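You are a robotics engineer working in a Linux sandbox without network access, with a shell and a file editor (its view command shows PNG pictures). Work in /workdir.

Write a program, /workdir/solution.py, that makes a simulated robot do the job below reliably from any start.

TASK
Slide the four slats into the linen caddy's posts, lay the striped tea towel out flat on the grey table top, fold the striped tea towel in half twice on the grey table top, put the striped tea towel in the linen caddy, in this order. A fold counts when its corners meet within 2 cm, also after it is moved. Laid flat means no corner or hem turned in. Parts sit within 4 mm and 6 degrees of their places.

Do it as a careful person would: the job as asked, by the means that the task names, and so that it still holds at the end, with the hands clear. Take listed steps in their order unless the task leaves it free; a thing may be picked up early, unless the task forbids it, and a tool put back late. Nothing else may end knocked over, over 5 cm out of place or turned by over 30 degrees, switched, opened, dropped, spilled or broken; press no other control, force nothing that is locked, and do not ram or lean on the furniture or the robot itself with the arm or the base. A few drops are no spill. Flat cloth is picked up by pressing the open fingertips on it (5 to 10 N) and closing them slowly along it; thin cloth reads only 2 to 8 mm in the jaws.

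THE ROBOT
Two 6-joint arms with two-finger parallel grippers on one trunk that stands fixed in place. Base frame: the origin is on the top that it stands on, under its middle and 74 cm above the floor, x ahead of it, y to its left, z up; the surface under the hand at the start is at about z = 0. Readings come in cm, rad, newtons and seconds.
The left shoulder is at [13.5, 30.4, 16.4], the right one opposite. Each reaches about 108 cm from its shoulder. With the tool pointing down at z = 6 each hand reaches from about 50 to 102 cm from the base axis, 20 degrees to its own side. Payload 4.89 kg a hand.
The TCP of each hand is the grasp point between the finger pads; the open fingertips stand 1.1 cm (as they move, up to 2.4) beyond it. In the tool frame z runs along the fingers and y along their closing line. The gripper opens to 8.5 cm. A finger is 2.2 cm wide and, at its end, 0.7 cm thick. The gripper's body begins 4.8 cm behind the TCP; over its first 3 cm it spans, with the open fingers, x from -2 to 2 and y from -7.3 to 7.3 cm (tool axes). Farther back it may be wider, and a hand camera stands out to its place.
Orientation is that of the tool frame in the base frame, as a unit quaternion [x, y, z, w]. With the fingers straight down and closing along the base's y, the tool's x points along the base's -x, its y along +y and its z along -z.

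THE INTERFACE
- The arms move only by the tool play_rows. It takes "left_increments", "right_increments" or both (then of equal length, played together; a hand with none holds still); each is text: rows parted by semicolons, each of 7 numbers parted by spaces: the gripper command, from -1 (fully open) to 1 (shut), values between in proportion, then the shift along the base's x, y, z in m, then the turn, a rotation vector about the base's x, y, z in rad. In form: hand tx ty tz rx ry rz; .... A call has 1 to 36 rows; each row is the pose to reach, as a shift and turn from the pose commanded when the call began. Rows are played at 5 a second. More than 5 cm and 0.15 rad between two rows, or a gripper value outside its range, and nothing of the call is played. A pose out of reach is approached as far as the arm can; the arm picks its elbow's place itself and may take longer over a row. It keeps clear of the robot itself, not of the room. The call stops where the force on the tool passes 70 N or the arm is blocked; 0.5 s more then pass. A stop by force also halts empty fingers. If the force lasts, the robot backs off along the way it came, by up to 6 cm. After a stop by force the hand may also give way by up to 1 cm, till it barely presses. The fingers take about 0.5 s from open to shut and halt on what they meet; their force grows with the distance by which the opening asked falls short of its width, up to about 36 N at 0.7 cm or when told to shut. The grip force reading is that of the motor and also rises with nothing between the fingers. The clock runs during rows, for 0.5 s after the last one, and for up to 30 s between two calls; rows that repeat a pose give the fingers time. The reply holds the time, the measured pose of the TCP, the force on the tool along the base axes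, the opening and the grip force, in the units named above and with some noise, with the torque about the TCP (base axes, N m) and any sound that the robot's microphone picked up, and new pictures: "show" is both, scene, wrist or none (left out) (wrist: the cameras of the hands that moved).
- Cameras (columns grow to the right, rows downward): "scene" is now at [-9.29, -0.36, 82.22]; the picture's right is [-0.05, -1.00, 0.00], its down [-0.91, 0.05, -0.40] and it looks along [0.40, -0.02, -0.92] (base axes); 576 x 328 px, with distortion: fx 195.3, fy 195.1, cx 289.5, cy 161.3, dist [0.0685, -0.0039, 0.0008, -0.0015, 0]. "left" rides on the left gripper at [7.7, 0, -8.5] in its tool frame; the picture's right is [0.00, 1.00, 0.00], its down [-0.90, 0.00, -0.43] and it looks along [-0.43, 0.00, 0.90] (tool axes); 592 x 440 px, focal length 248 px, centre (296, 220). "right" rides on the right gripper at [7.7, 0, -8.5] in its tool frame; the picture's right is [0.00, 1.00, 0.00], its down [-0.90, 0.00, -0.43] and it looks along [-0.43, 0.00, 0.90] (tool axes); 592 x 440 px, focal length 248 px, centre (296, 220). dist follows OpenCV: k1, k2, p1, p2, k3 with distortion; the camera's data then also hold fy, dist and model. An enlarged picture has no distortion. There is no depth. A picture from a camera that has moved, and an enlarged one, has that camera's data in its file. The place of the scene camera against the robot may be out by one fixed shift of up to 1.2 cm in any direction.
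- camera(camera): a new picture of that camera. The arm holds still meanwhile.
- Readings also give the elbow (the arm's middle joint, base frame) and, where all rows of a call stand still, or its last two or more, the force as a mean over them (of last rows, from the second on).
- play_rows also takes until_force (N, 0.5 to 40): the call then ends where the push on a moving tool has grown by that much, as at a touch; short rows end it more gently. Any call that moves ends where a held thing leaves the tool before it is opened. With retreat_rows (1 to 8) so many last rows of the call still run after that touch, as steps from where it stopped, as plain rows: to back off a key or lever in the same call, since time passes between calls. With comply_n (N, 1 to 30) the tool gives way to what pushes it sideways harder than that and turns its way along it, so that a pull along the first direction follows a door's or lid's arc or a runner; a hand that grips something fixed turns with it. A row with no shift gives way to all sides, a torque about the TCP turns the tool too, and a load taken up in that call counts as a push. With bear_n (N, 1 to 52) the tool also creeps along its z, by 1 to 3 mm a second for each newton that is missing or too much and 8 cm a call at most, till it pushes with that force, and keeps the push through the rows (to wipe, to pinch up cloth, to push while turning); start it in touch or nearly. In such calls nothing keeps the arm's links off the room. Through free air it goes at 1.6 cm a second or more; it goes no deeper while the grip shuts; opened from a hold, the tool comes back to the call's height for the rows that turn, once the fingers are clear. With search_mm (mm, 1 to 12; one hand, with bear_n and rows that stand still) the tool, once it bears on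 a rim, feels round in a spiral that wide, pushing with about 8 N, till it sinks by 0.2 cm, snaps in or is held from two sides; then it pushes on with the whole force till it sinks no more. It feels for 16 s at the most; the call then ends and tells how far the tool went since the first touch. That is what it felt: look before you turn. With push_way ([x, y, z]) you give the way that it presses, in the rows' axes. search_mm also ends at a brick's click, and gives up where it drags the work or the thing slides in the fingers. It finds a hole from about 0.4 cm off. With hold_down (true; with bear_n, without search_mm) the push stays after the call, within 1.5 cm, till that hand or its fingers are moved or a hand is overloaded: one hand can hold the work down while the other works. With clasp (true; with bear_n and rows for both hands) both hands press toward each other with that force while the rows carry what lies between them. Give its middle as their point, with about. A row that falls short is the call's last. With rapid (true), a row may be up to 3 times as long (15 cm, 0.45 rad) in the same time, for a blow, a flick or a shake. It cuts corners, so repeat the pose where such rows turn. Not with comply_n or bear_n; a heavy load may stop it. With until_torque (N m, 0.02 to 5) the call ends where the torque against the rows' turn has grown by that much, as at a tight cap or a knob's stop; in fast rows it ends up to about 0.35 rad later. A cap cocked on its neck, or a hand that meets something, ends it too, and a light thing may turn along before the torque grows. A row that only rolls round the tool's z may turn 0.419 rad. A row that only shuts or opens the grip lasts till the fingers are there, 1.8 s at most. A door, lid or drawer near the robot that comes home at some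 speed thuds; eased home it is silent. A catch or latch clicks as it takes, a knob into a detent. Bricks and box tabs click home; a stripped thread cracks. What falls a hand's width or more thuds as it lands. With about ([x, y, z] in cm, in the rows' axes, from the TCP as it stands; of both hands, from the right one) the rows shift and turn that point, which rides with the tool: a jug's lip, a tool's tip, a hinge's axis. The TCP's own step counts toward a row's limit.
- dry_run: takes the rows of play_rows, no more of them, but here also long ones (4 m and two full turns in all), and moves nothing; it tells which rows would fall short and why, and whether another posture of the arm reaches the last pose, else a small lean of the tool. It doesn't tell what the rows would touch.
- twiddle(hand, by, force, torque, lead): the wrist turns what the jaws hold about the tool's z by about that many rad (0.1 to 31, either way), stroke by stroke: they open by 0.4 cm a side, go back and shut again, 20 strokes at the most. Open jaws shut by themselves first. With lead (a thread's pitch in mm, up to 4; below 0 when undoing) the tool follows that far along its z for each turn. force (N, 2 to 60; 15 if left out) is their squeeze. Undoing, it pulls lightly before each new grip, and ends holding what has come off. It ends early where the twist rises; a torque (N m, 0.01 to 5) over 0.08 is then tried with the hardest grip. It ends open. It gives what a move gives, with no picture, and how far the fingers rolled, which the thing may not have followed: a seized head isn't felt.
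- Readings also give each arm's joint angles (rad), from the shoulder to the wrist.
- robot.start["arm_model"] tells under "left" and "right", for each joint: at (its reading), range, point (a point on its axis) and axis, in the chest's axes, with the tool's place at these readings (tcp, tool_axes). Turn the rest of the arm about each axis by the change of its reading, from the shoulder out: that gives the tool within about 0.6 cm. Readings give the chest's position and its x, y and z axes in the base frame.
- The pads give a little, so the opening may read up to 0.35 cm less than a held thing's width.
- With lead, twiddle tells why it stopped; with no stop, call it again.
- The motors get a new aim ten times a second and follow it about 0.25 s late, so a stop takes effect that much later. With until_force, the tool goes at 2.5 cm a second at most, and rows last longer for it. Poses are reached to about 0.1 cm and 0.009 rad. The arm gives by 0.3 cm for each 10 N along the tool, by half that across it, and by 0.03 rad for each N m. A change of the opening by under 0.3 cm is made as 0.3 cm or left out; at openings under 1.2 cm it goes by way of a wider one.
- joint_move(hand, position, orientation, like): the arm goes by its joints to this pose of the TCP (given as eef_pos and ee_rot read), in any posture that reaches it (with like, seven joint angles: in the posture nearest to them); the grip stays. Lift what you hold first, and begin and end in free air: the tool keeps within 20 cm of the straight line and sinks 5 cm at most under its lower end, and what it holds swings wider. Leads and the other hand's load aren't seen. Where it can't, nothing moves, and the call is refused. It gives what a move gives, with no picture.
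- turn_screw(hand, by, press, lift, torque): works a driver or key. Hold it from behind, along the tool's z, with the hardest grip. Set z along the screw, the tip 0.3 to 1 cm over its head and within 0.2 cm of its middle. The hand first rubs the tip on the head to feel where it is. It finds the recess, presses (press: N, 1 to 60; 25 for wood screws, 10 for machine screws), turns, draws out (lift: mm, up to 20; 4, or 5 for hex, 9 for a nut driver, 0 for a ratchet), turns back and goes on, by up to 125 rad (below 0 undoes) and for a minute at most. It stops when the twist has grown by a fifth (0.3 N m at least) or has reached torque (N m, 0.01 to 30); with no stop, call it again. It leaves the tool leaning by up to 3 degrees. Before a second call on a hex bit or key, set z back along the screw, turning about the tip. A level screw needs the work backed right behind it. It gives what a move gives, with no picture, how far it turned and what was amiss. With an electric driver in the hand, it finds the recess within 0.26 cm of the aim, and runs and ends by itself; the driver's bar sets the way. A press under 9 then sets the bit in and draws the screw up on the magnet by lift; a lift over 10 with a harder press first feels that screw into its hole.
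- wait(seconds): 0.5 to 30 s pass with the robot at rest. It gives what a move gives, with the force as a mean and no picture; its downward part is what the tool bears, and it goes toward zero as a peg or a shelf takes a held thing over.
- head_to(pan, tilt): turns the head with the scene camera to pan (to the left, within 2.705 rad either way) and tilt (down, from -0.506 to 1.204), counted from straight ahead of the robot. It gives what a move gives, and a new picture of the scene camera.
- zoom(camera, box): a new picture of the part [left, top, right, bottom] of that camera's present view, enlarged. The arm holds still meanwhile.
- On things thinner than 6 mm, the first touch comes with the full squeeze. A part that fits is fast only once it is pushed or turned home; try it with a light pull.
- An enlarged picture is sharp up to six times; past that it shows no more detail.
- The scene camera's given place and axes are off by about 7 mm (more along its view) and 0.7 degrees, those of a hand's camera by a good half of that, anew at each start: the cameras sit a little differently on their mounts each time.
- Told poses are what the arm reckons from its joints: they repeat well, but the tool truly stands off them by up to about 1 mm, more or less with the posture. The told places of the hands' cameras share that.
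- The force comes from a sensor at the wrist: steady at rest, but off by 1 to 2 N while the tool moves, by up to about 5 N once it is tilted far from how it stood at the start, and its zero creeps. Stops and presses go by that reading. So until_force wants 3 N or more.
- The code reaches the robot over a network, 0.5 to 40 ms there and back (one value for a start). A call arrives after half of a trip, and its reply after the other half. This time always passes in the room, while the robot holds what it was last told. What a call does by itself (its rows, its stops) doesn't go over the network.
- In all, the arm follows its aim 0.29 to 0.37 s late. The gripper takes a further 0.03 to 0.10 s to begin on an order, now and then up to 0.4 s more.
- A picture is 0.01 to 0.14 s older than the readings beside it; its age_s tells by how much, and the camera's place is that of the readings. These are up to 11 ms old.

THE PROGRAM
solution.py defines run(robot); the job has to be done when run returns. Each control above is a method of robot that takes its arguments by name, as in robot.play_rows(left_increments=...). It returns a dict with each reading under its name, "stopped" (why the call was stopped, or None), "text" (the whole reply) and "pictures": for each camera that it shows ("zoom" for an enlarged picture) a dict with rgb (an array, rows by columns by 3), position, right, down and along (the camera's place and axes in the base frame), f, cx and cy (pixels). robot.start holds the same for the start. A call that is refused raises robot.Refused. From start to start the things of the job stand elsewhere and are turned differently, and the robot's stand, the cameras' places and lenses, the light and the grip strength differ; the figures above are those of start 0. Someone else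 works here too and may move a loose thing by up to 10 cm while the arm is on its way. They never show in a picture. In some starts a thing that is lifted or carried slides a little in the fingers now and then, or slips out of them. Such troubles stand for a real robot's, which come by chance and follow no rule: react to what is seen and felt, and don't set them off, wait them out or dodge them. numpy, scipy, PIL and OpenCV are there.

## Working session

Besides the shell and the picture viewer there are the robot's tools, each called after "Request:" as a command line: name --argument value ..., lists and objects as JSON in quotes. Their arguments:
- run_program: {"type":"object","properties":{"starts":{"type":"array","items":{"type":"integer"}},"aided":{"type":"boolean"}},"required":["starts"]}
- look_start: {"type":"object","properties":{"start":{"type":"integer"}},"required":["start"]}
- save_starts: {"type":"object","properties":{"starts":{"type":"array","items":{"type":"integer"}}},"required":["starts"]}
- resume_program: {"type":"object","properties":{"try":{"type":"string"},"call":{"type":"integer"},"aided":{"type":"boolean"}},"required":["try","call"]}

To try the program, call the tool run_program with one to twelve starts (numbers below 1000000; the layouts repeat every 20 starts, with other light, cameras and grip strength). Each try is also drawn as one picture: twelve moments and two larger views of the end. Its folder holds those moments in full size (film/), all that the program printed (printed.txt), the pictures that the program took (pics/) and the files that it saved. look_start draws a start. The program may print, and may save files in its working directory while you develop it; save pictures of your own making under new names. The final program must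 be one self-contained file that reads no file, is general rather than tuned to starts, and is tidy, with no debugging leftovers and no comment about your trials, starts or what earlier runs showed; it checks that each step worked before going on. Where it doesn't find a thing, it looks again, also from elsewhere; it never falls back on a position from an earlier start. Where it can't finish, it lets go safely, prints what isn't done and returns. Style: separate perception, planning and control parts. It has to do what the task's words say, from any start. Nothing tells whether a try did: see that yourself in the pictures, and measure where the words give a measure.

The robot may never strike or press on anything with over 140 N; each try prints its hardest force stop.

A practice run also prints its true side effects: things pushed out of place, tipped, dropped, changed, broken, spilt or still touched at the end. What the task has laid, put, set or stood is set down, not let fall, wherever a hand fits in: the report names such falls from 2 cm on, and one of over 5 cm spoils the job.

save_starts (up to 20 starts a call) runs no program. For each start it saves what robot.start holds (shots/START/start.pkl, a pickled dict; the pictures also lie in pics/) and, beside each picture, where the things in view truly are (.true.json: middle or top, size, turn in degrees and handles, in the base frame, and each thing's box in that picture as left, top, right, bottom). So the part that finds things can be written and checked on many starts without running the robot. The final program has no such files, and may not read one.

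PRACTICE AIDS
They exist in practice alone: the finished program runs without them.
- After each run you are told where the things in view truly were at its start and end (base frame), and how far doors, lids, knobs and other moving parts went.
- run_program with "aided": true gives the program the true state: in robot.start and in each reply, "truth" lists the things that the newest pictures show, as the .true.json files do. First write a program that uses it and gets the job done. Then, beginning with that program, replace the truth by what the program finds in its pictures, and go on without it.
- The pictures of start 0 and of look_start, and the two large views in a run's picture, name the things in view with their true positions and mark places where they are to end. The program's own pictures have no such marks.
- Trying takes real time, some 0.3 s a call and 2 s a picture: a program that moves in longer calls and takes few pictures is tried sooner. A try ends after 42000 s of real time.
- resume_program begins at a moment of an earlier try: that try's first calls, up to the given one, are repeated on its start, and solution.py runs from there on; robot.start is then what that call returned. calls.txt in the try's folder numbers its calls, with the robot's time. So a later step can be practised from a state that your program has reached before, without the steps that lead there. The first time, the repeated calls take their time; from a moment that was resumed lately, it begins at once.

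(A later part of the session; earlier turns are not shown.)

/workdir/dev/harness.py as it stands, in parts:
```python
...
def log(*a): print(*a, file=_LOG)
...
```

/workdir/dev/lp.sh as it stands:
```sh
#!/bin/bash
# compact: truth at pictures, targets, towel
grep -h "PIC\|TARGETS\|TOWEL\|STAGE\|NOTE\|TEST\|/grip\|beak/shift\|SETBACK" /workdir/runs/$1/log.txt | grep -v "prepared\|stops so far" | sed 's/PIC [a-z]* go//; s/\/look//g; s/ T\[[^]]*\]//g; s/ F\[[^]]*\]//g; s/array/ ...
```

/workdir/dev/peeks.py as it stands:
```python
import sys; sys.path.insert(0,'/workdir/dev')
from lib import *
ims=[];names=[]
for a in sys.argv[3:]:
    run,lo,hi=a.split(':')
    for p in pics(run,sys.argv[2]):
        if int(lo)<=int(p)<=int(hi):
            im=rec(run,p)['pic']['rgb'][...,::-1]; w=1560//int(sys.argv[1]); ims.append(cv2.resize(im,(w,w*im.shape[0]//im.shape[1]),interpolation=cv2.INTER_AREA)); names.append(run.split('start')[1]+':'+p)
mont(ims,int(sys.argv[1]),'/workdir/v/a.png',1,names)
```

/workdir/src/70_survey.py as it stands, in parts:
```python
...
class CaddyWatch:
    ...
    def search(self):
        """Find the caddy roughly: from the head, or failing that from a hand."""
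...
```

Request:
run_program --starts '[72,73,74,75,76,77,78,79,80,81,82,83]' --aided true

```text
start 72: the program crashed; ended at 565 s after 290 calls; force stops 0; side effects: striped tea towel is still touched; picture: runs/058_start72/film.png
truly, at the start (base frame, cm): linen caddy middle [50.5, 7.5, 3.2], turned 90.0 degrees; long green slat middle [52.8, 23.3, 3.3], turned 177.0 degrees; short green slat middle [53.0, 26.7, 3.3], turned 177.0 degrees; short green slat middle [53.1, 30.1, 3.3], turned 177.0 degrees; long green slat middle [53.3, 33.5, 3.3], turned 177.0 degrees; striped tea towel middle [49.3, -27.4, 2.1], its own corners [[37.4, -29.8, 0.1], [40.9, -20.3, 0.1], [46.0, -20.1, 0.1], [58.1, -34.0, 0.1]], 21% lying open; grey table top top [32.0, -11.0, 0.0], turned 90.0 degrees; linen caddy top [50.5, 7.5, 0.8], turned 90.0 degrees; slat rack middle [53.0, 28.4, 1.1], turned 87.0 degrees
truly, at the end (base frame, cm): linen caddy middle [50.5, 7.5, 3.2], turned 90.0 degrees; long green slat middle [50.5, -3.5, 3.3], turned 180.0 degrees; short green slat middle [64.5, 7.3, 3.3], turned 90.0 degrees; short green slat middle [36.6, 7.5, 3.3], turned 90.0 degrees; long green slat middle [50.5, 18.4, 3.3], turned 180.0 degrees; striped tea towel middle [52.4, -30.7, 0.4], its own corners [[39.9, -54.5, 3.1], [68.1, -53.0, 1.2], [67.1, -9.0, 0.1], [39.0, -10.1, 2.5]], 92% lying open; grey table top top [32.0, -11.0, 0.0], turned 90.0 degrees; linen caddy top [50.5, 7.5, 0.8], turned 90.0 degrees; slat rack middle [53.0, 28.2, 1.1], turned 87.0 degrees
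Traceback (most recent call last):
  File "solution.py", line 1875, in run
    try: go(robot)
         ~~^^^^^^^
  File "solution.py", line 1902, in go
    t = f.spread(); stage('flat')
  File "solution.py", line 1668, in spread
    self.lay_out()
    ~~~~~~~~~~~~^^
  File "solution.py", line 1899, in timed
    if time.time() - T0 > 22 * 60: raise SystemError('too slow')
                                   ^^^^^^^^^^^^^^^^^^^^^^^^^^^^^
SystemError: too slow

start 73: the program crashed; ended at 610 s after 348 calls; force stops 0; side effects: striped tea towel is still touched; picture: runs/058_start73/film.png
truly, at the start (base frame, cm): linen caddy middle [49.4, 6.6, 3.2], turned 89.0 degrees; long green slat middle [48.6, 23.6, 3.3], turned 171.0 degrees; short green slat middle [49.1, 27.0, 3.3], turned 171.0 degrees; short green slat middle [49.6, 30.3, 3.3], turned 171.0 degrees; long green slat middle [50.2, 33.7, 3.3], turned 171.0 degrees; striped tea towel middle [44.3, -27.4, 2.1], its own corners [[32.4, -29.8, 0.1], [35.9, -20.3, 0.1], [41.0, -20.1, 0.1], [53.1, -34.0, 0.1]], 21% lying open; grey table top top [27.0, -11.0, 0.0], turned 90.0 degrees; linen caddy top [49.4, 6.6, 0.8], turned 89.0 degrees; slat rack middle [49.4, 28.7, 1.1], turned 81.0 degrees
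truly, at the end (base frame, cm): linen caddy middle [49.4, 6.5, 3.2], turned 89.0 degrees; long green slat middle [49.1, -4.5, 3.3], turned 179.0 degrees; short green slat middle [63.5, 6.1, 3.3], turned 89.0 degrees; short green slat middle [35.5, 6.5, 3.3], turned 89.0 degrees; long green slat middle [49.8, 17.4, 3.3], turned 179.0 degrees; striped tea towel middle [46.6, -35.9, 0.3], its own corners [[62.2, -59.3, 0.1], [33.5, -58.1, 4.0], [34.1, -14.2, 2.9], [61.0, -13.7, 1.6]], 95% lying open; grey table top top [27.0, -11.0, 0.0], turned 90.0 degrees; linen caddy top [49.4, 6.5, 0.8], turned 89.0 degrees
Trying a slat again: stopped in row 6 (left hand): the held thing left the tool; the commanded pose is now the measured one
Trying a slat again: the fingers don't get round the slat
Traceback (most recent call last):
  File "solution.py", line 1875, in run
    try: go(robot)
         ~~^^^^^^^
  File "solution.py", line 1902, in go
    t = f.spread(); stage('flat')
  File "solution.py", line 1668, in spread
    self.lay_out()
    ~~~~~~~~~~~~^^
  File "solution.py", line 1899, in timed
    if time.time() - T0 > 22 * 60: raise SystemError('too slow')
                                   ^^^^^^^^^^^^^^^^^^^^^^^^^^^^^
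SystemError: too slow

start 74: the program crashed; ended at 572 s after 280 calls; force stops 0; side effects: striped tea towel is still touched; picture: runs/058_start74/film.png
truly, at the start (base frame, cm): linen caddy middle [50.5, 7.5, 3.2], turned 90.0 degrees; long green slat middle [52.5, 23.0, 3.3], turned 176.0 degrees; short green slat middle [52.8, 26.4, 3.3], turned 176.0 degrees; short green slat middle [53.0, 29.8, 3.3], turned 176.0 degrees; long green slat middle [53.3, 33.2, 3.3], turned 176.0 degrees; striped tea towel middle [49.3, -27.4, 2.1], its own corners [[37.4, -29.8, 0.1], [40.9, -20.3, 0.1], [46.0, -20.1, 0.1], [58.1, -34.0, 0.1]], 21% lying open; grey table top top [32.0, -11.0, 0.0], turned 90.0 degrees; linen caddy top [50.5, 7.5, 0.8], turned 90.0 degrees; slat rack middle [52.9, 28.1, 1.1], turned 86.0 degrees
truly, at the end (base frame, cm): linen caddy middle [50.5, 7.5, 3.2], turned 90.0 degrees; long green slat middle [50.6, -3.5, 3.3], turned 180.0 degrees; short green slat middle [64.5, 7.6, 3.3], turned 90.0 degrees; short green slat middle [36.6, 7.7, 3.3], turned 90.0 degrees; long green slat middle [50.5, 18.4, 3.3], turned 180.0 degrees; striped tea towel middle [51.5, -33.6, 0.6], its own corners [[36.4, -12.8, 1.9], [56.8, -10.6, 0.7], [62.6, -54.9, 0.6], [39.5, -55.5, 3.7]], 80% lying open; grey table top top [32.0, -11.0, 0.0], turned 90.0 degrees; linen caddy top [50.5, 7.5, 0.8], turned 90.0 degrees; slat rack middle [52.9, 28.3, 1.1], turned 86.0 degrees
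Spreading the towel again: stopped in row 13 (right hand): the held thing left the tool; the commanded pose is now the measured one
Traceback (most recent call last):
  File "solution.py", line 1875, in run
    try: go(robot)
         ~~^^^^^^^
  File "solution.py", line 1902, in go
    t = f.spread(); stage('flat')
  File "solution.py", line 1668, in spread
    self.lay_out()
    ~~~~~~~~~~~~^^
  File "solution.py", line 1899, in timed
    if time.time() - T0 > 22 * 60: raise SystemError('too slow')
                                   ^^^^^^^^^^^^^^^^^^^^^^^^^^^^^
SystemError: too slow

start 75: the program ran to its end; ended at 679 s after 372 calls; force stops 1, the hardest at 83 N; side effects: none; picture: runs/058_start75/film.png
truly, at the start (base frame, cm): linen caddy middle [45.5, 7.5, 3.2], turned 90.0 degrees; long green slat middle [43.8, 22.6, 3.3], turned -179.0 degrees; short green slat middle [43.7, 26.0, 3.3], turned -179.0 degrees; short green slat middle [43.6, 29.4, 3.3], turned -179.0 degrees; long green slat middle [43.6, 32.8, 3.3], turned -179.0 degrees; striped tea towel middle [44.3, -27.4, 2.1], its own corners [[32.4, -29.8, 0.1], [35.9, -20.3, 0.1], [41.0, -20.1, 0.1], [53.1, -34.0, 0.1]], 21% lying open; grey table top top [27.0, -11.0, 0.0], turned 90.0 degrees; linen caddy top [45.5, 7.5, 0.8], turned 90.0 degrees; slat rack middle [43.7, 27.7, 1.1], turned 91.0 degrees
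truly, at the end (base frame, cm): linen caddy middle [45.6, 7.5, 3.2], turned 90.0 degrees; long green slat middle [45.7, -3.5, 3.3], turned -180.0 degrees; short green slat middle [59.6, 7.4, 3.3], turned -90.0 degrees; short green slat middle [31.7, 7.2, 3.3], turned -90.0 degrees; long green slat middle [45.6, 18.4, 3.3], turned 180.0 degrees; striped tea towel middle [48.6, -49.9, 0.2], its own corners [[55.4, -26.2, 0.1], [55.9, -27.4, 1.3], [55.4, -72.4, -0.1], [55.6, -71.9, -0.1]], 52% lying open; grey table top top [27.0, -11.0, 0.0], turned 90.0 degrees; linen caddy top [45.6, 7.5, 0.8], turned 90.0 degrees; slat rack middle [43.7, 27.7, 1.1], turned 91.0 degrees
Trying a slat again: a slat is not to be found
Trying a slat again: a slat is not to be found
Trying a slat again: a slat is not to be found
Trying a slat again: stopped in row 8 (left hand): the held thing left the tool; the commanded pose is now the measured one
Spreading the towel again: stopped in row 15 (left hand): the held thing left the tool; the commanded pose is now the measured one
FAILED stopped in row 4 (right hand): the force on the tool passed its limit at 83 N (the readings are from after the stop); the commanded pose is now the measured one

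start 76: the program ran to its end; ended at 420 s after 220 calls; force stops 1, the hardest at 87 N; side effects: striped tea towel is still touched; picture: runs/058_start76/film.png
truly, at the start (base frame, cm): linen caddy middle [45.5, 7.5, 3.2], turned 90.0 degrees; long green slat middle [46.4, 24.2, 3.3], turned 180.0 degrees; short green slat middle [46.4, 27.6, 3.3], turned 180.0 degrees; short green slat middle [46.4, 31.0, 3.3], turned 180.0 degrees; long green slat middle [46.5, 34.4, 3.3], turned 180.0 degrees; striped tea towel middle [44.3, -27.4, 2.1], its own corners [[32.4, -29.8, 0.1], [35.9, -20.3, 0.1], [41.0, -20.1, 0.1], [53.1, -34.0, 0.1]], 21% lying open; grey table top top [27.0, -11.0, 0.0], turned 90.0 degrees; linen caddy top [45.5, 7.5, 0.8], turned 90.0 degrees; slat rack middle [46.4, 29.3, 1.1], turned 90.0 degrees
truly, at the end (base frame, cm): linen caddy middle [45.5, 7.5, 3.2], turned 90.0 degrees; long green slat middle [45.5, -3.4, 3.3], turned -180.0 degrees; short green slat middle [59.4, 7.7, 3.3], turned 90.0 degrees; short green slat middle [31.6, 7.5, 3.3], turned 90.0 degrees; long green slat middle [45.5, 18.5, 3.3], turned 180.0 degrees; striped tea towel middle [48.4, -49.4, 0.2], its own corners [[54.5, -72.8, -0.5], [55.5, -72.6, 0.0], [56.6, -26.8, 0.2], [54.7, -27.1, 0.1]], 53% lying open; grey table top top [27.0, -11.0, 0.0], turned 90.0 degrees; linen caddy top [45.5, 7.5, 0.8], turned 90.0 degrees; slat rack middle [46.4, 29.6, 1.1], turned 90.0 degrees
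FAILED stopped in row 4 (right hand): the force on the tool passed its limit at 87 N (the readings are from after the stop); the commanded pose is now the measured one

start 77: the program ran to its end; ended at 515 s after 269 calls; force stops 1, the hardest at 81 N; side effects: none; picture: runs/058_start77/film.png
truly, at the start (base frame, cm): linen caddy middle [45.5, 7.5, 3.2], turned 90.0 degrees; long green slat middle [43.5, 23.1, 3.3], turned 179.0 degrees; short green slat middle [43.6, 26.5, 3.3], turned 179.0 degrees; short green slat middle [43.6, 29.9, 3.3], turned 179.0 degrees; long green slat middle [43.7, 33.3, 3.3], turned 179.0 degrees; striped tea towel middle [44.3, -27.4, 2.1], its own corners [[32.4, -29.8, 0.1], [35.9, -20.3, 0.1], [41.0, -20.1, 0.1], [53.1, -34.0, 0.1]], 21% lying open; grey table top top [27.0, -11.0, 0.0], turned 90.0 degrees; linen caddy top [45.5, 7.5, 0.8], turned 90.0 degrees; slat rack middle [43.6, 28.2, 1.1], turned 89.0 degrees
truly, at the end (base frame, cm): linen caddy middle [45.5, 7.5, 3.2], turned 90.0 degrees; long green slat middle [45.5, -3.5, 3.3], turned 180.0 degrees; short green slat middle [59.5, 7.4, 3.3], turned 90.0 degrees; short green slat middle [31.5, 7.5, 3.3], turned 90.0 degrees; long green slat middle [45.6, 18.5, 3.3], turned 180.0 degrees; striped tea towel middle [48.3, -49.0, 0.2], its own corners [[55.3, -72.5, 0.1], [55.8, -71.7, -0.1], [55.1, -26.1, 0.1], [55.7, -27.0, 0.1]], 52% lying open; grey table top top [27.0, -11.0, 0.0], turned 90.0 degrees; linen caddy top [45.5, 7.5, 0.8], turned 90.0 degrees; slat rack middle [43.6, 28.3, 1.1], turned 89.0 degrees
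FAILED stopped in row 3 (right hand): the force on the tool passed its limit at 81 N (the readings are from after the stop); the commanded pose is now the measured one

start 78: the program ran to its end; ended at 622 s after 307 calls; force stops 0; side effects: none; picture: runs/058_start78/film.png
truly, at the start (base frame, cm): linen caddy middle [45.5, 7.5, 3.2], turned 90.0 degrees; long green slat middle [45.8, 23.0, 3.3], turned -177.0 degrees; short green slat middle [45.6, 26.4, 3.3], turned -177.0 degrees; short green slat middle [45.5, 29.8, 3.3], turned -177.0 degrees; long green slat middle [45.3, 33.2, 3.3], turned -177.0 degrees; striped tea towel middle [44.3, -27.4, 2.1], its own corners [[32.4, -29.8, 0.1], [35.9, -20.3, 0.1], [41.0, -20.1, 0.1], [53.1, -34.0, 0.1]], 21% lying open; grey table top top [27.0, -11.0, 0.0], turned 90.0 degrees; linen caddy top [45.5, 7.5, 0.8], turned 90.0 degrees; slat rack middle [45.6, 28.1, 1.1], turned 93.0 degrees
truly, at the end (base frame, cm): linen caddy middle [45.5, 7.5, 3.2], turned 90.0 degrees; long green slat middle [45.6, -3.5, 3.3], turned -180.0 degrees; short green slat middle [59.4, 7.4, 3.3], turned -90.0 degrees; short green slat middle [31.5, 7.5, 3.3], turned -90.0 degrees; long green slat middle [45.5, 18.4, 3.3], turned 180.0 degrees; striped tea towel middle [45.1, 8.0, 1.3], its own corners [[33.1, 14.4, 2.1], [34.2, 15.5, 0.9], [34.8, 15.7, 0.9], [39.1, 10.9, 0.9]], 27% lying open; grey table top top [27.0, -11.0, 0.0], turned 90.0 degrees; linen caddy top [45.5, 7.5, 0.8], turned 90.0 degrees; slat rack middle [45.6, 28.0, 1.1], turned 93.0 degrees
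filled {0, 1, 2, 3}

start 79: the program ran to its end; ended at 577 s after 295 calls; force stops 0; side effects: none; picture: runs/058_start79/film.png
truly, at the start (base frame, cm): linen caddy middle [49.2, 6.7, 3.2], turned 93.0 degrees; long green slat middle [49.6, 23.0, 3.3], turned 179.0 degrees; short green slat middle [49.6, 26.4, 3.3], turned 179.0 degrees; short green slat middle [49.6, 29.8, 3.3], turned 179.0 degrees; long green slat middle [49.7, 33.2, 3.3], turned 179.0 degrees; striped tea towel middle [44.3, -27.4, 2.1], its own corners [[32.4, -29.8, 0.1], [35.9, -20.3, 0.1], [41.0, -20.1, 0.1], [53.1, -34.0, 0.1]], 21% lying open; grey table top top [27.0, -11.0, 0.0], turned 90.0 degrees; linen caddy top [49.2, 6.7, 0.8], turned 93.0 degrees; slat rack middle [49.6, 28.1, 1.1], turned 89.0 degrees
truly, at the end (base frame, cm): linen caddy middle [49.2, 6.7, 3.2], turned 93.0 degrees; long green slat middle [49.9, -4.3, 3.3], turned -177.0 degrees; short green slat middle [63.2, 7.2, 3.3], turned 93.0 degrees; short green slat middle [35.3, 5.8, 3.3], turned 93.0 degrees; long green slat middle [48.7, 17.6, 3.3], turned -177.0 degrees; striped tea towel middle [48.3, 6.6, 1.3], its own corners [[36.7, 12.9, 2.0], [37.5, 13.8, 1.3], [36.8, 13.7, 0.9], [41.6, 9.0, 0.9]], 26% lying open; grey table top top [27.0, -11.0, 0.0], turned 90.0 degrees; linen caddy top [49.2, 6.7, 0.8], turned 93.0 degrees; slat rack middle [49.6, 28.2, 1.1], turned 89.0 degrees
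filled {0, 1, 3}

start 80: the program ran to its end; ended at 469 s after 261 calls; force stops 1, the hardest at 73 N; side effects: none; picture: runs/058_start80/film.png
truly, at the start (base frame, cm): linen caddy middle [49.2, 16.6, 3.2], turned 97.0 degrees; long green slat middle [45.5, 32.9, 3.3], turned 180.0 degrees; short green slat middle [45.5, 36.3, 3.3], turned 180.0 degrees; short green slat middle [45.5, 39.7, 3.3], turned 180.0 degrees; long green slat middle [45.5, 43.1, 3.3], turned 180.0 degrees; striped tea towel middle [44.3, -17.4, 2.1], its own corners [[32.4, -19.8, 0.1], [35.9, -10.3, 0.1], [41.0, -10.1, 0.1], [53.1, -24.0, 0.1]], 21% lying open; grey table top top [27.0, -1.0, 0.0], turned 90.0 degrees; linen caddy top [49.2, 16.6, 0.8], turned 97.0 degrees; slat rack middle [45.5, 38.0, 1.1], turned 90.0 degrees
truly, at the end (base frame, cm): linen caddy middle [49.1, 16.7, 3.2], turned 97.0 degrees; long green slat middle [50.5, 5.9, 3.3], turned -173.0 degrees; short green slat middle [62.9, 18.5, 3.3], turned 97.0 degrees; short green slat middle [35.2, 15.0, 3.3], turned 97.0 degrees; long green slat middle [47.8, 27.5, 3.3], turned -173.0 degrees; striped tea towel middle [48.6, -38.8, 0.2], its own corners [[55.7, -62.5, 0.1], [55.9, -61.8, 0.1], [55.6, -16.1, 0.1], [56.0, -16.9, 0.6]], 53% lying open; grey table top top [27.0, -1.0, 0.0], turned 90.0 degrees; linen caddy top [49.1, 16.7, 0.8], turned 97.0 degrees; slat rack middle [45.5, 38.1, 1.1], turned 90.0 degrees
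FAILED stopped in row 3 (right hand): the force on the tool passed its limit at 73 N (the readings are from after the stop); the commanded pose is now the measured one

start 81: the program crashed; ended at 555 s after 282 calls; force stops 0; side effects: striped tea towel is still touched; picture: runs/058_start81/film.png
truly, at the start (base frame, cm): linen caddy middle [46.4, 8.1, 3.2], turned 91.0 degrees; long green slat middle [46.7, 23.8, 3.3], turned -177.0 degrees; short green slat middle [46.6, 27.2, 3.3], turned -177.0 degrees; short green slat middle [46.4, 30.5, 3.3], turned -177.0 degrees; long green slat middle [46.2, 33.9, 3.3], turned -177.0 degrees; striped tea towel middle [44.3, -27.4, 2.1], its own corners [[32.4, -29.8, 0.1], [35.9, -20.3, 0.1], [41.0, -20.1, 0.1], [53.1, -34.0, 0.1]], 21% lying open; grey table top top [27.0, -11.0, 0.0], turned 90.0 degrees; linen caddy top [46.4, 8.1, 0.8], turned 91.0 degrees; slat rack middle [46.5, 28.9, 1.1], turned 93.0 degrees
truly, at the end (base frame, cm): linen caddy middle [46.4, 8.1, 3.2], turned 91.0 degrees; long green slat middle [46.6, -2.8, 3.3], turned -179.0 degrees; short green slat middle [60.4, 8.4, 3.3], turned -89.0 degrees; short green slat middle [32.6, 7.9, 3.3], turned -89.0 degrees; long green slat middle [46.2, 19.0, 3.3], turned -179.0 degrees; striped tea towel middle [42.8, -33.5, 0.9], its own corners [[54.5, -19.8, 1.9], [37.3, -9.0, 0.3], [59.3, -45.4, 0.6], [34.0, -58.0, 3.9]], 56% lying open; grey table top top [27.0, -11.0, 0.0], turned 90.0 degrees; linen caddy top [46.4, 8.1, 0.8], turned 91.0 degrees
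Spreading the towel again: the fingers don't get hold of the towel
Spreading the towel again: the fingers don't get hold of the towel
Traceback (most recent call last):
  File "solution.py", line 1875, in run
    try: go(robot)
         ~~^^^^^^^
  File "solution.py", line 1902, in go
    t = f.spread(); stage('flat')
  File "solution.py", line 1668, in spread
    self.lay_out()
    ~~~~~~~~~~~~^^
  File "solution.py", line 1899, in timed
    if time.time() - T0 > 22 * 60: raise SystemError('too slow')
                                   ^^^^^^^^^^^^^^^^^^^^^^^^^^^^^
SystemError: too slow

start 82: the program ran to its end; ended at 602 s after 317 calls; force stops 0; side effects: none; picture: runs/058_start82/film.png
truly, at the start (base frame, cm): linen caddy middle [46.8, 7.6, 3.2], turned 90.0 degrees; long green slat middle [46.1, 24.2, 3.3], turned 174.0 degrees; short green slat middle [46.5, 27.6, 3.3], turned 174.0 degrees; short green slat middle [46.9, 30.9, 3.3], turned 174.0 degrees; long green slat middle [47.2, 34.3, 3.3], turned 174.0 degrees; striped tea towel middle [44.3, -27.4, 2.1], its own corners [[32.4, -29.8, 0.1], [35.9, -20.3, 0.1], [41.0, -20.1, 0.1], [53.1, -34.0, 0.1]], 21% lying open; grey table top top [27.0, -11.0, 0.0], turned 90.0 degrees; linen caddy top [46.8, 7.6, 0.8], turned 90.0 degrees; slat rack middle [46.7, 29.3, 1.1], turned 84.0 degrees
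truly, at the end (base frame, cm): linen caddy middle [46.8, 7.6, 3.2], turned 90.0 degrees; long green slat middle [46.9, -3.3, 3.3], turned -180.0 degrees; short green slat middle [60.7, 7.6, 3.3], turned 90.0 degrees; short green slat middle [32.8, 7.4, 3.3], turned 90.0 degrees; long green slat middle [46.7, 18.5, 3.3], turned -180.0 degrees; striped tea towel middle [44.8, 7.2, 1.3], its own corners [[33.1, 12.9, 2.2], [33.5, 10.6, 1.5], [33.9, 14.4, 0.9], [34.3, 15.0, 0.9]], 27% lying open; grey table top top [27.0, -11.0, 0.0], turned 90.0 degrees; linen caddy top [46.8, 7.6, 0.8], turned 90.0 degrees; slat rack middle [46.7, 29.2, 1.1], turned 84.0 degrees
Trying a slat again: stopped in row 4 (left hand): the held thing left the tool; the commanded pose is now the measured one
filled {0, 1, 2, 3}

start 83: the program ran to its end; ended at 562 s after 280 calls; force stops 1, the hardest at 76 N; side effects: none; picture: runs/058_start83/film.png
truly, at the start (base frame, cm): linen caddy middle [46.7, 8.1, 3.2], turned 89.0 degrees; long green slat middle [48.4, 23.9, 3.3], turned -178.0 degrees; short green slat middle [48.3, 27.3, 3.3], turned -178.0 degrees; short green slat middle [48.2, 30.7, 3.3], turned -178.0 degrees; long green slat middle [48.1, 34.1, 3.3], turned -178.0 degrees; striped tea towel middle [44.3, -27.4, 2.1], its own corners [[32.4, -29.8, 0.1], [35.9, -20.3, 0.1], [41.0, -20.1, 0.1], [53.1, -34.0, 0.1]], 21% lying open; grey table top top [27.0, -11.0, 0.0], turned 90.0 degrees; linen caddy top [46.7, 8.1, 0.8], turned 89.0 degrees; slat rack middle [48.2, 29.0, 1.1], turned 92.0 degrees
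truly, at the end (base frame, cm): linen caddy middle [46.8, 8.1, 3.2], turned 89.0 degrees; long green slat middle [46.6, -2.9, 3.3], turned 179.0 degrees; short green slat middle [60.8, 8.0, 3.3], turned -91.0 degrees; short green slat middle [32.8, 8.5, 3.3], turned -91.0 degrees; long green slat middle [47.0, 19.1, 3.3], turned 179.0 degrees; striped tea towel middle [48.3, -48.8, 0.2], its own corners [[55.5, -72.4, -0.2], [56.1, -71.6, 0.1], [54.9, -26.1, 0.1], [55.5, -26.5, 0.5]], 53% lying open; grey table top top [27.0, -11.0, 0.0], turned 90.0 degrees; linen caddy top [46.8, 8.1, 0.8], turned 89.0 degrees; slat rack middle [48.2, 29.0, 1.1], turned 92.0 degrees
FAILED stopped in row 4 (right hand): the force on the tool passed its limit at 76 N (the readings are from after the stop); the commanded pose is now the measured one
```

```bash
cd /workdir; for s in 75 76 77 80 83; do grep -v "^  >\|TOWEL\|PIC" runs/058_start$s/log.txt | tail -6 | grep "^#\|TEST\|NOTE" | sed 's/go\/fold_across//' | cut -c1-210; done; for s in 78 79 82; do echo == $s; grep "TEST.*{" runs/058_start$s/log.txt; bash dev/lp.sh 058_start$s 200 | sed -n '/STAGE flat/,/STAGE stowed/p' | grep -v "TOWEL\|STAGE\|/grip\|closeups"| sed 's/\/fold_across//; s/\/stow//; s/\/peek//' | awk '/^TEST/{printf "%s ", $0; next} {print}'; done
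```

```text
TEST scoop [ 49.45 -69.18  -0.8 ] 7.05
#369 t=676.3 /scoop | r [49.48, -72.46, -0.72] y0.4 F[1.8, 16.4, -48.7] T[-0.53, 0.22, 0.21] op3.13 
#370 t=677.3 /scoop/rest | l [48.08, 53.87, 30.05] y0.6 F[0.7, -0.8, 0.2] T[0.12, 0.11, -0.03] op8.47 | r [49.48, -72.46, -0.71] y0.4 F[1.2, 17.3, -49.9] T[-0.55, -0.07, 0.07] op3.13 
TEST gripped [ 49.46 -70.1   -1.37] 3.13
#372 t=678.6 /carry/lead/complete | r [49.47, -72.49, -0.23] y0.3 F[-1.5, -9.2, -8.6] T[-0.64, 0.1, -0.18] op3.48 STOP stopped in row 4 (right hand): the force on the tool passed its limit at 83 N (the reading
  NOTE stops so far: 1, the hardest at 83 N
TEST scoop [ 48.83 -69.15  -0.85] 7.05
#217 t=417.7 /scoop | r [48.82, -72.24, -0.74] y0.2 F[-2.0, 17.7, -52.4] T[-0.42, -0.15, -0.44] op3.16 
#218 t=418.8 /scoop/rest | l [48.08, 54.0, 30.0] y0.2 F[-0.1, -0.2, -0.1] T[0.02, -0.03, -0.01] op8.53 | r [48.82, -72.24, -0.74] y0.2 F[-2.4, 18.4, -52.9] T[-0.43, -0.23, -0.57] op3.16 
TEST gripped [ 48.81 -69.88  -1.4 ] 3.16
#220 t=420.0 /carry/lead/complete | r [48.84, -72.2, -0.3] y0.2 F[-2.6, -1.8, 2.4] T[-0.22, -0.14, -0.34] op4.09 STOP stopped in row 4 (right hand): the force on the tool passed its limit at 87 N (the reading
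  NOTE stops so far: 1, the hardest at 87 N
TEST scoop [ 49.25 -69.08  -0.79] 7.01
#266 t=513.1 /scoop | r [49.24, -72.35, -0.72] y0.4 F[2.2, 20.1, -56.9] T[-0.08, 0.15, -0.14] op3.17 
#267 t=514.1 /scoop/rest | l [48.05, 53.92, 30.01] y0.3 F[-0.6, -1.1, -0.4] T[0.15, -0.1, -0.02] op8.51 | r [49.24, -72.35, -0.72] y0.4 F[1.0, 21.1, -57.9] T[-0.07, -0.15, -0.34] op3.17 
TEST gripped [ 49.22 -70.    -1.4 ] 3.17
#269 t=515.2 /carry/lead/complete | r [49.25, -72.5, -0.41] y0.3 F[-0.9, -6.0, -7.5] T[-0.06, 0.03, 0.02] op3.36 STOP stopped in row 3 (right hand): the force on the tool passed its limit at 81 N (the reading
  NOTE stops so far: 1, the hardest at 81 N
TEST scoop [ 50.69 -59.18  -0.77] 7.05
#258 t=467.4 /scoop | r [50.7, -62.38, -0.75] y0.4 F[3.7, 20.0, -60.8] T[0.09, 0.22, 0.34] op3.17 
#259 t=468.4 /scoop/rest | l [48.04, 53.88, 30.04] y0.3 F[0.5, 0.4, 0.1] T[-0.04, 0.06, 0.0] op8.53 | r [50.7, -62.38, -0.75] y0.4 F[4.0, 20.3, -61.2] T[0.12, 0.19, 0.33] op3.17 
TEST gripped [ 50.68 -60.03  -1.44] 3.17
#261 t=469.5 /carry/lead/complete | r [50.7, -62.54, -0.5] y0.3 F[1.7, -5.2, -8.0] T[0.34, 0.3, 0.37] op3.35 STOP stopped in row 3 (right hand): the force on the tool passed its limit at 73 N (the reading
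  NOTE stops so far: 1, the hardest at 73 N
TEST scoop [ 49.47 -69.36  -0.77] 7.04
#277 t=559.4 /scoop | r [49.45, -72.57, -0.7] y0.0 F[4.7, 13.7, -49.7] T[-0.29, -0.1, 0.27] op3.12 
#278 t=560.4 /scoop/rest | l [48.01, 53.83, 30.01] y0.3 F[0.1, -0.2, 0.1] T[0.04, -0.01, 0.0] op8.52 | r [49.45, -72.57, -0.7] y0.0 F[4.1, 14.5, -49.9] T[-0.32, -0.23, 0.09] op3.12 
TEST gripped [ 49.45 -70.21  -1.35] 3.12
#280 t=561.7 /carry/lead/complete | r [49.43, -72.48, -0.22] y-0.0 F[3.0, -8.2, -2.1] T[0.02, 0.15, 0.43] op3.36 STOP stopped in row 4 (right hand): the force on the tool passed its limit at 76 N (the reading
  NOTE stops so far: 1, the hardest at 76 N
== 78
TEST 1.3 {'aside': 5.3, 'sway': -2.5, 'stow_aside': 5.0}
#250 /fold_lengthwise/overview ([[54.8, -55.4, 0.1], [55.4, -54.1, 1.7], [55.1, -8.9, 0.8], [55.6, -9.8, 0.4]], 0.52, 1.7)
#256 /overview ([[54.7, -73.5, -0.4], [55.3, -72.4, 1.6], [55.0, -26.9, 0.8], [55.5, -27.7, 0.3]], 0.51, 1.7)
TEST scoop [ 50.29 -69.47  -0.84] 7.0 #259 /scoop ([[54.7, -73.5, -0.4], [55.3, -72.4, 1.6], [55.0, -26.9, 0.8], [55.5, -27.7, 0.3]], 0.51, 1.7)
TEST gripped [ 50.23 -71.12   0.31] 0.28 #262 /scoop ([[54.5, -74.0, -0.1], [55.2, -72.7, 1.7], [55.0, -27.3, 0.8], [55.5, -28.1, 0.3]], 0.52, 1.7)
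TEST laid [ 49.82 -28.51   1.42] 0.28 #265  ([[53.9, -26.5, 3.9], [54.7, -27.2, 1.1], [55.1, -27.3, 0.7], [55.6, -28.1, 0.2]], 0.27, 3.9)
TEST free [ 49.85 -23.79   9.81] 1.57 #269  ([[54.0, -25.6, 1.8], [55.1, -26.8, 0.4], [55.2, -27.2, 0.3], [55.5, -28.0, 0.1]], 0.27, 3.0)
#275 /overview ([[53.2, -26.0, 1.5], [54.3, -27.1, 0.2], [54.4, -27.6, 0.2], [54.8, -28.4, 0.1]], 0.27, 2.7)
TEST scoop [ 45.65 -69.62  -0.82] 7.03 #285 /scoop ([[41.1, -73.7, 1.4], [40.1, -72.4, 0.3], [40.1, -72.0, 0.2], [39.8, -71.2, 0.1]], 0.27, 2.9)
TEST gripped [ 45.6  -71.24   0.3 ] 0.48 #288 /scoop ([[41.1, -73.9, 2.2], [40.2, -73.1, 0.4], [40.0, -72.7, 0.4], [39.8, -71.9, 0.0]], 0.27, 2.9)
TEST hanging [ 45.61 -56.95  28.86] 0.45 #290  ([[42.7, -54.0, 31.4], [40.5, -58.0, 30.7], [40.2, -58.0, 30.2], [40.3, -59.0, 29.2]], 0.07, 31.7)
TEST wall [48.31  8.63  7.84] 0.45 #293  ([[48.6, 12.7, 11.2], [46.5, 13.8, 8.5], [46.9, 14.3, 7.9], [48.4, 9.4, 4.1]], 0.22, 11.2)
TEST in [37.12 10.02  3.03] 0.45 #295  ([[38.2, 13.6, 6.4], [35.4, 15.0, 4.1], [35.5, 15.6, 3.2], [38.9, 10.8, 0.9]], 0.25, 6.4)
TEST free [35.32  9.94 10.85] 1.85 #298  ([[33.1, 14.4, 2.3], [34.2, 15.5, 0.9], [34.8, 15.7, 0.9], [39.1, 10.9, 0.9]], 0.27, 3.3)
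#304 /view_from ([[33.1, 14.4, 2.1], [34.2, 15.5, 0.9], [34.8, 15.7, 0.9], [39.1, 10.9, 0.9]], 0.27, 3.3)
== 79
TEST 2.8 {'aside': 5.3, 'sway': -2.5, 'stow_aside': 6.5}
#238 /fold_lengthwise/overview ([[55.0, -58.1, 0.1], [55.7, -57.2, 0.2], [55.6, -11.5, 0.4], [55.6, -12.1, 0.1]], 0.53, 1.7)
#244 /overview ([[55.5, -73.0, -0.6], [56.2, -72.2, 0.2], [56.0, -26.5, 0.4], [55.9, -27.0, 0.1]], 0.52, 1.7)
TEST scoop [ 51.01 -69.37  -0.83] 7.03 #247 /scoop ([[55.5, -73.0, -0.6], [56.2, -72.2, 0.2], [56.0, -26.5, 0.4], [55.9, -27.0, 0.1]], 0.52, 1.7)
TEST gripped [ 51.01 -71.11   0.3 ] 0.27 #250 /scoop ([[55.4, -73.5, -0.1], [56.2, -72.6, 0.1], [56.0, -26.8, 0.4], [56.0, -27.4, 0.1]], 0.52, 1.7)
TEST laid [ 50.79 -28.78   1.41] 0.23 #253  ([[54.8, -27.5, 3.8], [56.0, -27.4, 1.7], [56.0, -26.8, 0.3], [56.0, -27.3, 0.1]], 0.27, 3.8)
TEST free [ 50.81 -23.4    9.86] 1.56 #257  ([[55.1, -26.4, 1.5], [56.1, -27.3, 0.9], [56.0, -26.8, 0.4], [56.0, -27.3, 0.1]], 0.27, 2.5)
#263 /overview ([[54.8, -26.6, 1.3], [55.6, -27.5, 0.8], [55.6, -27.0, 0.4], [55.5, -27.6, 0.1]], 0.26, 2.4)
TEST scoop [ 47.09 -69.41  -0.78] 6.92 #273 /scoop ([[41.3, -73.8, 1.1], [40.5, -72.8, 0.5], [40.5, -72.9, -0.8], [40.7, -72.5, -0.7]], 0.26, 2.4)
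TEST gripped [ 47.09 -71.15   0.34] 0.46 #276 /scoop ([[41.3, -73.9, 1.9], [40.6, -73.3, 0.9], [40.7, -73.8, 0.1], [40.8, -73.3, -0.3]], 0.26, 2.5)
TEST hanging [ 47.18 -56.76  28.87] 0.42 #278  ([[44.4, -52.7, 30.6], [41.4, -53.9, 30.8], [41.9, -59.9, 31.4], [44.4, -61.2, 30.4]], 0.07, 32.1)
TEST wall [52.22  7.29  7.83] 0.42 #281  ([[53.0, 12.6, 11.4], [50.9, 13.8, 9.6], [49.1, 13.3, 8.8], [50.7, 8.7, 5.1]], 0.21, 11.4)
TEST in [40.96  7.36  3.04] 0.42 #283  ([[42.3, 12.5, 6.5], [40.0, 13.8, 5.2], [37.6, 13.1, 4.0], [41.5, 9.0, 0.9]], 0.24, 6.5)
TEST free [39.2   7.27 10.84] 1.79 #286  ([[36.6, 12.9, 2.0], [37.5, 13.8, 1.3], [36.8, 13.7, 0.9], [41.6, 9.0, 0.9]], 0.26, 3.2)
#292 /view_from ([[36.7, 12.9, 2.0], [37.5, 13.8, 1.3], [36.8, 13.7, 0.9], [41.6, 9.0, 0.9]], 0.26, 3.2)
== 82
TEST 2.8 {'aside': 6.8, 'sway': -2.5, 'stow_aside': 5.0}
#260 /fold_lengthwise/overview ([[55.5, -56.3, 0.1], [55.9, -55.4, 0.2], [55.6, -10.0, 0.1], [55.9, -10.7, 0.1]], 0.52, 1.7)
#266 /overview ([[55.5, -72.8, -0.6], [56.0, -72.1, 0.2], [55.0, -26.4, 0.1], [55.3, -27.0, 0.1]], 0.53, 1.7)
TEST scoop [ 49.33 -69.37  -0.81] 7.05 #269 /scoop ([[55.5, -72.8, -0.6], [56.0, -72.1, 0.2], [55.0, -26.4, 0.1], [55.3, -27.0, 0.1]], 0.53, 1.7)
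TEST gripped [ 49.34 -71.16   0.35] 0.23 #272 /scoop ([[55.4, -73.4, -0.4], [55.9, -72.5, 0.2], [55.0, -26.8, 0.1], [55.3, -27.4, 0.1]], 0.53, 1.7)
TEST laid [ 48.29 -28.22   1.49] 0.23 #275  ([[53.8, -25.9, 1.6], [52.1, -26.7, 0.8], [55.0, -26.8, 0.1], [55.4, -27.4, 0.1]], 0.27, 2.9)
TEST free [ 48.29 -23.5    9.89] 1.65 #279  ([[53.7, -22.0, 0.8], [52.2, -22.7, 0.4], [55.0, -22.9, 0.1], [55.4, -23.5, 0.1]], 0.27, 2.6)
#285 /overview ([[53.4, -22.6, 0.7], [51.7, -23.2, 0.4], [54.6, -23.4, 0.1], [54.9, -24.0, 0.1]], 0.27, 2.4)
TEST scoop [ 45.57 -69.52  -0.81] 7.05 #295 /scoop ([[42.3, -74.8, 0.6], [44.1, -74.1, -0.9], [41.0, -73.0, -1.6], [40.8, -72.7, -1.4]], 0.27, 2.5)
TEST gripped [ 45.62 -71.23   0.31] 0.43 #298 /scoop ([[42.2, -75.9, 2.4], [45.3, -74.8, 1.3], [41.5, -74.5, 0.5], [41.2, -74.0, 0.1]], 0.27, 2.9)
TEST hanging [ 45.62 -56.88  28.85] 0.43 #300  ([[42.5, -55.8, 33.8], [45.3, -56.9, 32.7], [41.5, -57.6, 32.0], [41.3, -57.8, 31.6]], 0.08, 33.8)
TEST wall [49.64  9.01  7.9 ] 0.41 #303  ([[48.2, 12.2, 12.7], [47.9, 9.3, 11.2], [47.6, 12.9, 10.4], [47.0, 13.2, 9.4]], 0.21, 12.7)
TEST in [38.43 10.23  3.09] 0.43 #305  ([[37.5, 13.4, 8.0], [37.0, 10.5, 6.6], [36.5, 14.1, 5.7], [36.2, 14.5, 4.9]], 0.24, 8.0)
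TEST free [36.61 10.23 10.88] 1.83 #308  ([[33.1, 12.7, 2.4], [33.5, 10.6, 1.5], [33.9, 14.4, 1.0], [34.3, 15.0, 1.0]], 0.27, 3.4)
#314 /view_from ([[33.1, 12.9, 2.2], [33.5, 10.6, 1.5], [33.9, 14.4, 0.9], [34.3, 15.0, 0.9]], 0.27, 3.4)
```

```bash
cd /workdir && a=$(grep "STAGE fold1" runs/058_start78/log.txt | cut -d' ' -f3); python3 dev/peeks.py 5 "" 058_start78:$((a+1)):305
```

```text
(no output)
```

View /workdir/v/a.png

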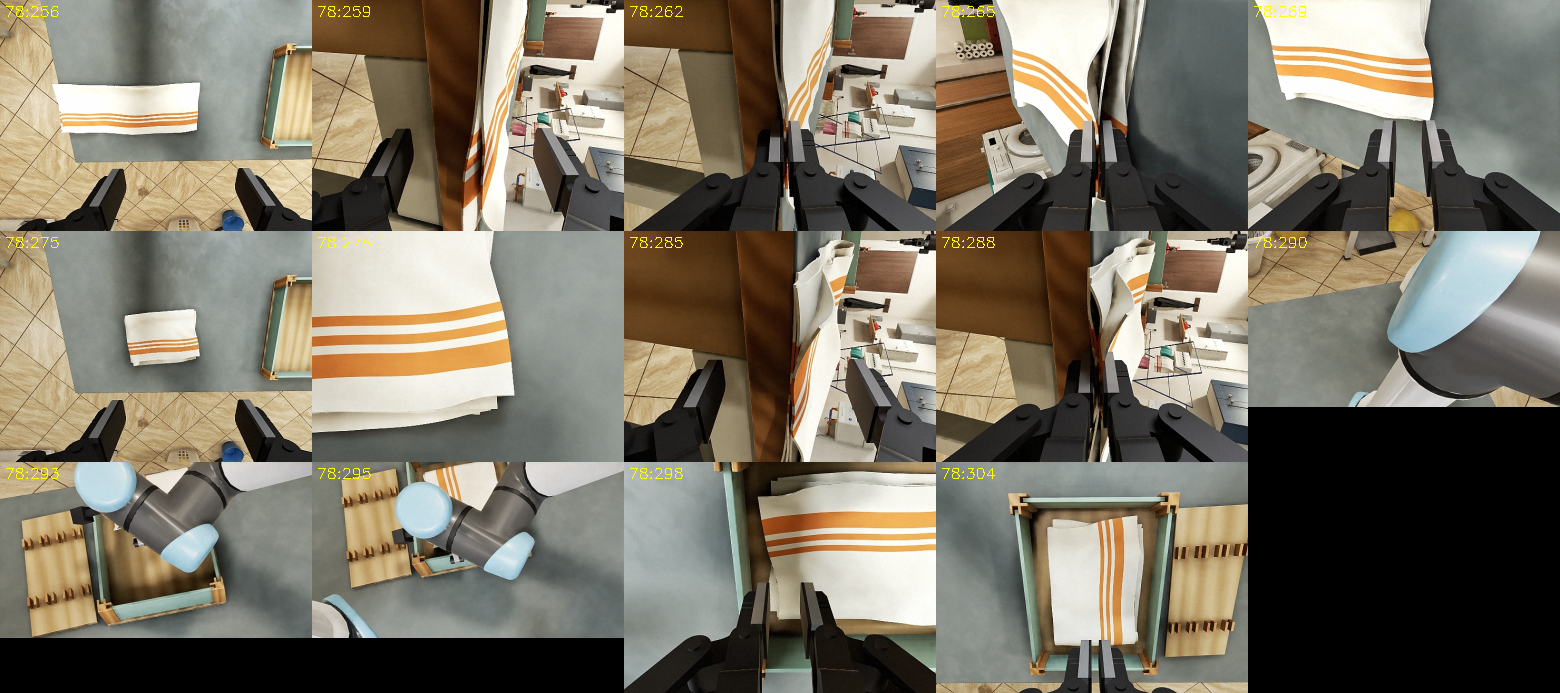

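```bash
cd /workdir && cat > dev/t21.py <<'E'
import glob,re,ast,numpy as np,sys
np.set_printoptions(precision=2,suppress=True,linewidth=200)
def stages(run):
    S={};c=None;ob=None
    for l in open(run+'/log.txt'):
        m=re.search(r'^#(\d+) PIC .*?(\(\[\[.*\))$',l.strip())
        if m: c=np.array(ast.literal_eval(m.group(2))[0])
        if l.startswith('TOWEL'): ob=np.array(ast.literal_eval(re.search(r'oblong (\[\[.*?\]\])',l).group(1)))
        if l.startswith('STAGE'): S[l.split()[1]]=(c,ob)
    return S
def shear(q):
    u=q[0]+q[1]-q[2]-q[3]; u=u[:2]/np.linalg.norm(u[:2]); return ((q[0]+q[3]-q[1]-q[2])[:2]@u)/2
if __name__=='__main__':
  for run in sorted(glob.glob('/workdir/runs/'+sys.argv[1]+'*')):
    S=stages(run)
    if 'fold1' not in S: continue
    c,ob=S['flat']; i=[int(np.argmin(np.linalg.norm(c[:,:2]-o,axis=1))) for o in ob]; c=c[i]; d,ob1=S['fold1']; d=d[i]
    print(run[14:],i,'flat shear true %.2f seen %.2f'%(shear(c),shear(ob)),'z',c[:,2],'| L',(d[0]-d[1]),'R',(d[3]-d[2]),'far len %.1f'%np.linalg.norm(ob1[1]-ob1[2]))
E
python3 dev/t21.py '05[678]'; python3 dev/peeks.py 4 "" 058_start79:263:266 058_start79:292:292 058_start79:286:286 058_start82:285:288 058_start82:314:314 058_start82:275:275
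```

```text
056_start43 [3, 2, 1, 0] flat shear true 0.22 seen 0.13 z [0.1 0.1 0.5 1.5] | L [ 0.  -0.3 -0.3] R [-1.1  1.2 -2.8] far len 42.2
056_start44 [2, 3, 0, 1] flat shear true 0.30 seen 0.35 z [0.7 0.2 0.1 0.1] | L [-0.8  1.2 -0.2] R [0.7 0.9 1. ] far len 42.9
056_start45 [3, 2, 1, 0] flat shear true -0.69 seen -0.22 z [1.8 0.1 0.9 1.2] | L [ 0.2 -0.6  0. ] R [-1.   0.4 -3.4] far len 42.3
056_start46 [2, 3, 0, 1] flat shear true 0.24 seen 0.56 z [1.6 0.1 0.1 0.1] | L [ 2.5  0.2 -0.2] R [0.2 0.2 0.1] far len 43.3
056_start48 [2, 3, 0, 1] flat shear true 0.57 seen 0.66 z [1.6 1.  0.3 0.1] | L [-0.1  1.7 -1.2] R [ 0.4  1.  -0.1] far len 42.6
056_start49 [2, 3, 0, 1] flat shear true 0.87 seen 0.97 z [1.5 0.1 0.1 0.1] | L [-0.3  1.9 -0.2] R [0.  1.  0.5] far len 42.4
057_start61 [3, 2, 1, 0] flat shear true -0.02 seen 0.52 z [1.2 0.3 1.3 1. ] | L [ 0.1 -0.2 -0.4] R [-0.7  0.7 -1.7] far len 42.5
057_start62 [3, 2, 1, 0] flat shear true -1.06 seen -0.50 z [1.5 0.1 2.  1.4] | L [ 0.  -0.5 -0.2] R [-0.1  0.3 -4.4] far len 42.6
057_start63 [3, 2, 1, 0] flat shear true 0.02 seen 0.02 z [0.4 0.2 1.1 1.4] | L [ 0.1 -0.4 -0.2] R [-0.8  1.1 -2.5] far len 41.9
057_start65 [3, 2, 1, 0] flat shear true -0.22 seen -0.03 z [0.1 0.1 1.2 1.2] | L [ 0.  -0.8 -0.1] R [-1.   0.2 -3.2] far len 42.6
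057_start66 [3, 2, 1, 0] flat shear true -0.34 seen 0.17 z [1.7 0.2 1.3 1.2] | L [ 0.3 -0.5 -1. ] R [-1.   0.8 -3.7] far len 42.2
057_start68 [0, 1, 2, 3] flat shear true 0.85 seen 0.15 z [0.1 0.1 0.1 2.5] | L [-0.3  0.8 -0.1] R [ 0.3  0.3 -0.1] far len 44.6
057_start69 [3, 2, 1, 0] flat shear true -0.47 seen -0.28 z [1.3 0.1 1.3 1.2] | L [ 0.3 -0.6 -0.3] R [-1.2  1.4 -3.4] far len 42.3
057_start71 [2, 3, 0, 1] flat shear true 0.41 seen 0.78 z [0.1 0.1 0.1 0.1] | L [-0.6  1.  -0.1] R [0.5 0.6 0.6] far len 42.9
058_start75 [0, 1, 2, 3] flat shear true 0.49 seen 0.27 z [1.1 1.1 0.1 0.1] | L [-0.4  1.2 -1.2] R [ 0.2  0.5 -0.1] far len 45.6
058_start76 [3, 2, 1, 0] flat shear true -0.29 seen -0.46 z [1.  0.5 0.1 1.2] | L [-1.8 -0.5 -0.2] R [-1.1 -0.4  0. ] far len 46.2
058_start77 [2, 3, 0, 1] flat shear true 0.92 seen 0.45 z [1.  0.1 0.1 1.6] | L [-0.6  0.9  0. ] R [0.4 0.8 0. ] far len 46.4
058_start78 [3, 2, 1, 0] flat shear true -0.82 seen -0.99 z [0.1 0.7 1.3 1.2] | L [ 0.5 -0.9 -0.4] R [-0.6 -1.3 -1.6] far len 46.1
058_start79 [3, 2, 1, 0] flat shear true -0.25 seen -0.48 z [0.8 0.1 0.1 1.1] | L [ 0.  -0.6 -0.3] R [-0.7 -0.9 -0.1] far len 47.0
058_start80 [2, 3, 0, 1] flat shear true 0.24 seen -0.03 z [1.2 0.4 0.1 1.1] | L [-0.4  0.8 -0.5] R [ 0.2  0.8 -0.1] far len 46.6
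058_start82 [3, 2, 1, 0] flat shear true -0.34 seen -0.59 z [0.1 0.1 0.1 1.1] | L [ 0.3 -0.7  0. ] R [-0.4 -0.9 -0.1] far len 46.2
058_start83 [2, 3, 0, 1] flat shear true -0.10 seen -0.13 z [1.4 0.2 0.1 1. ] | L [-0.6  0.4 -0.4] R [0.6 0.9 0. ] far len 45.9
```

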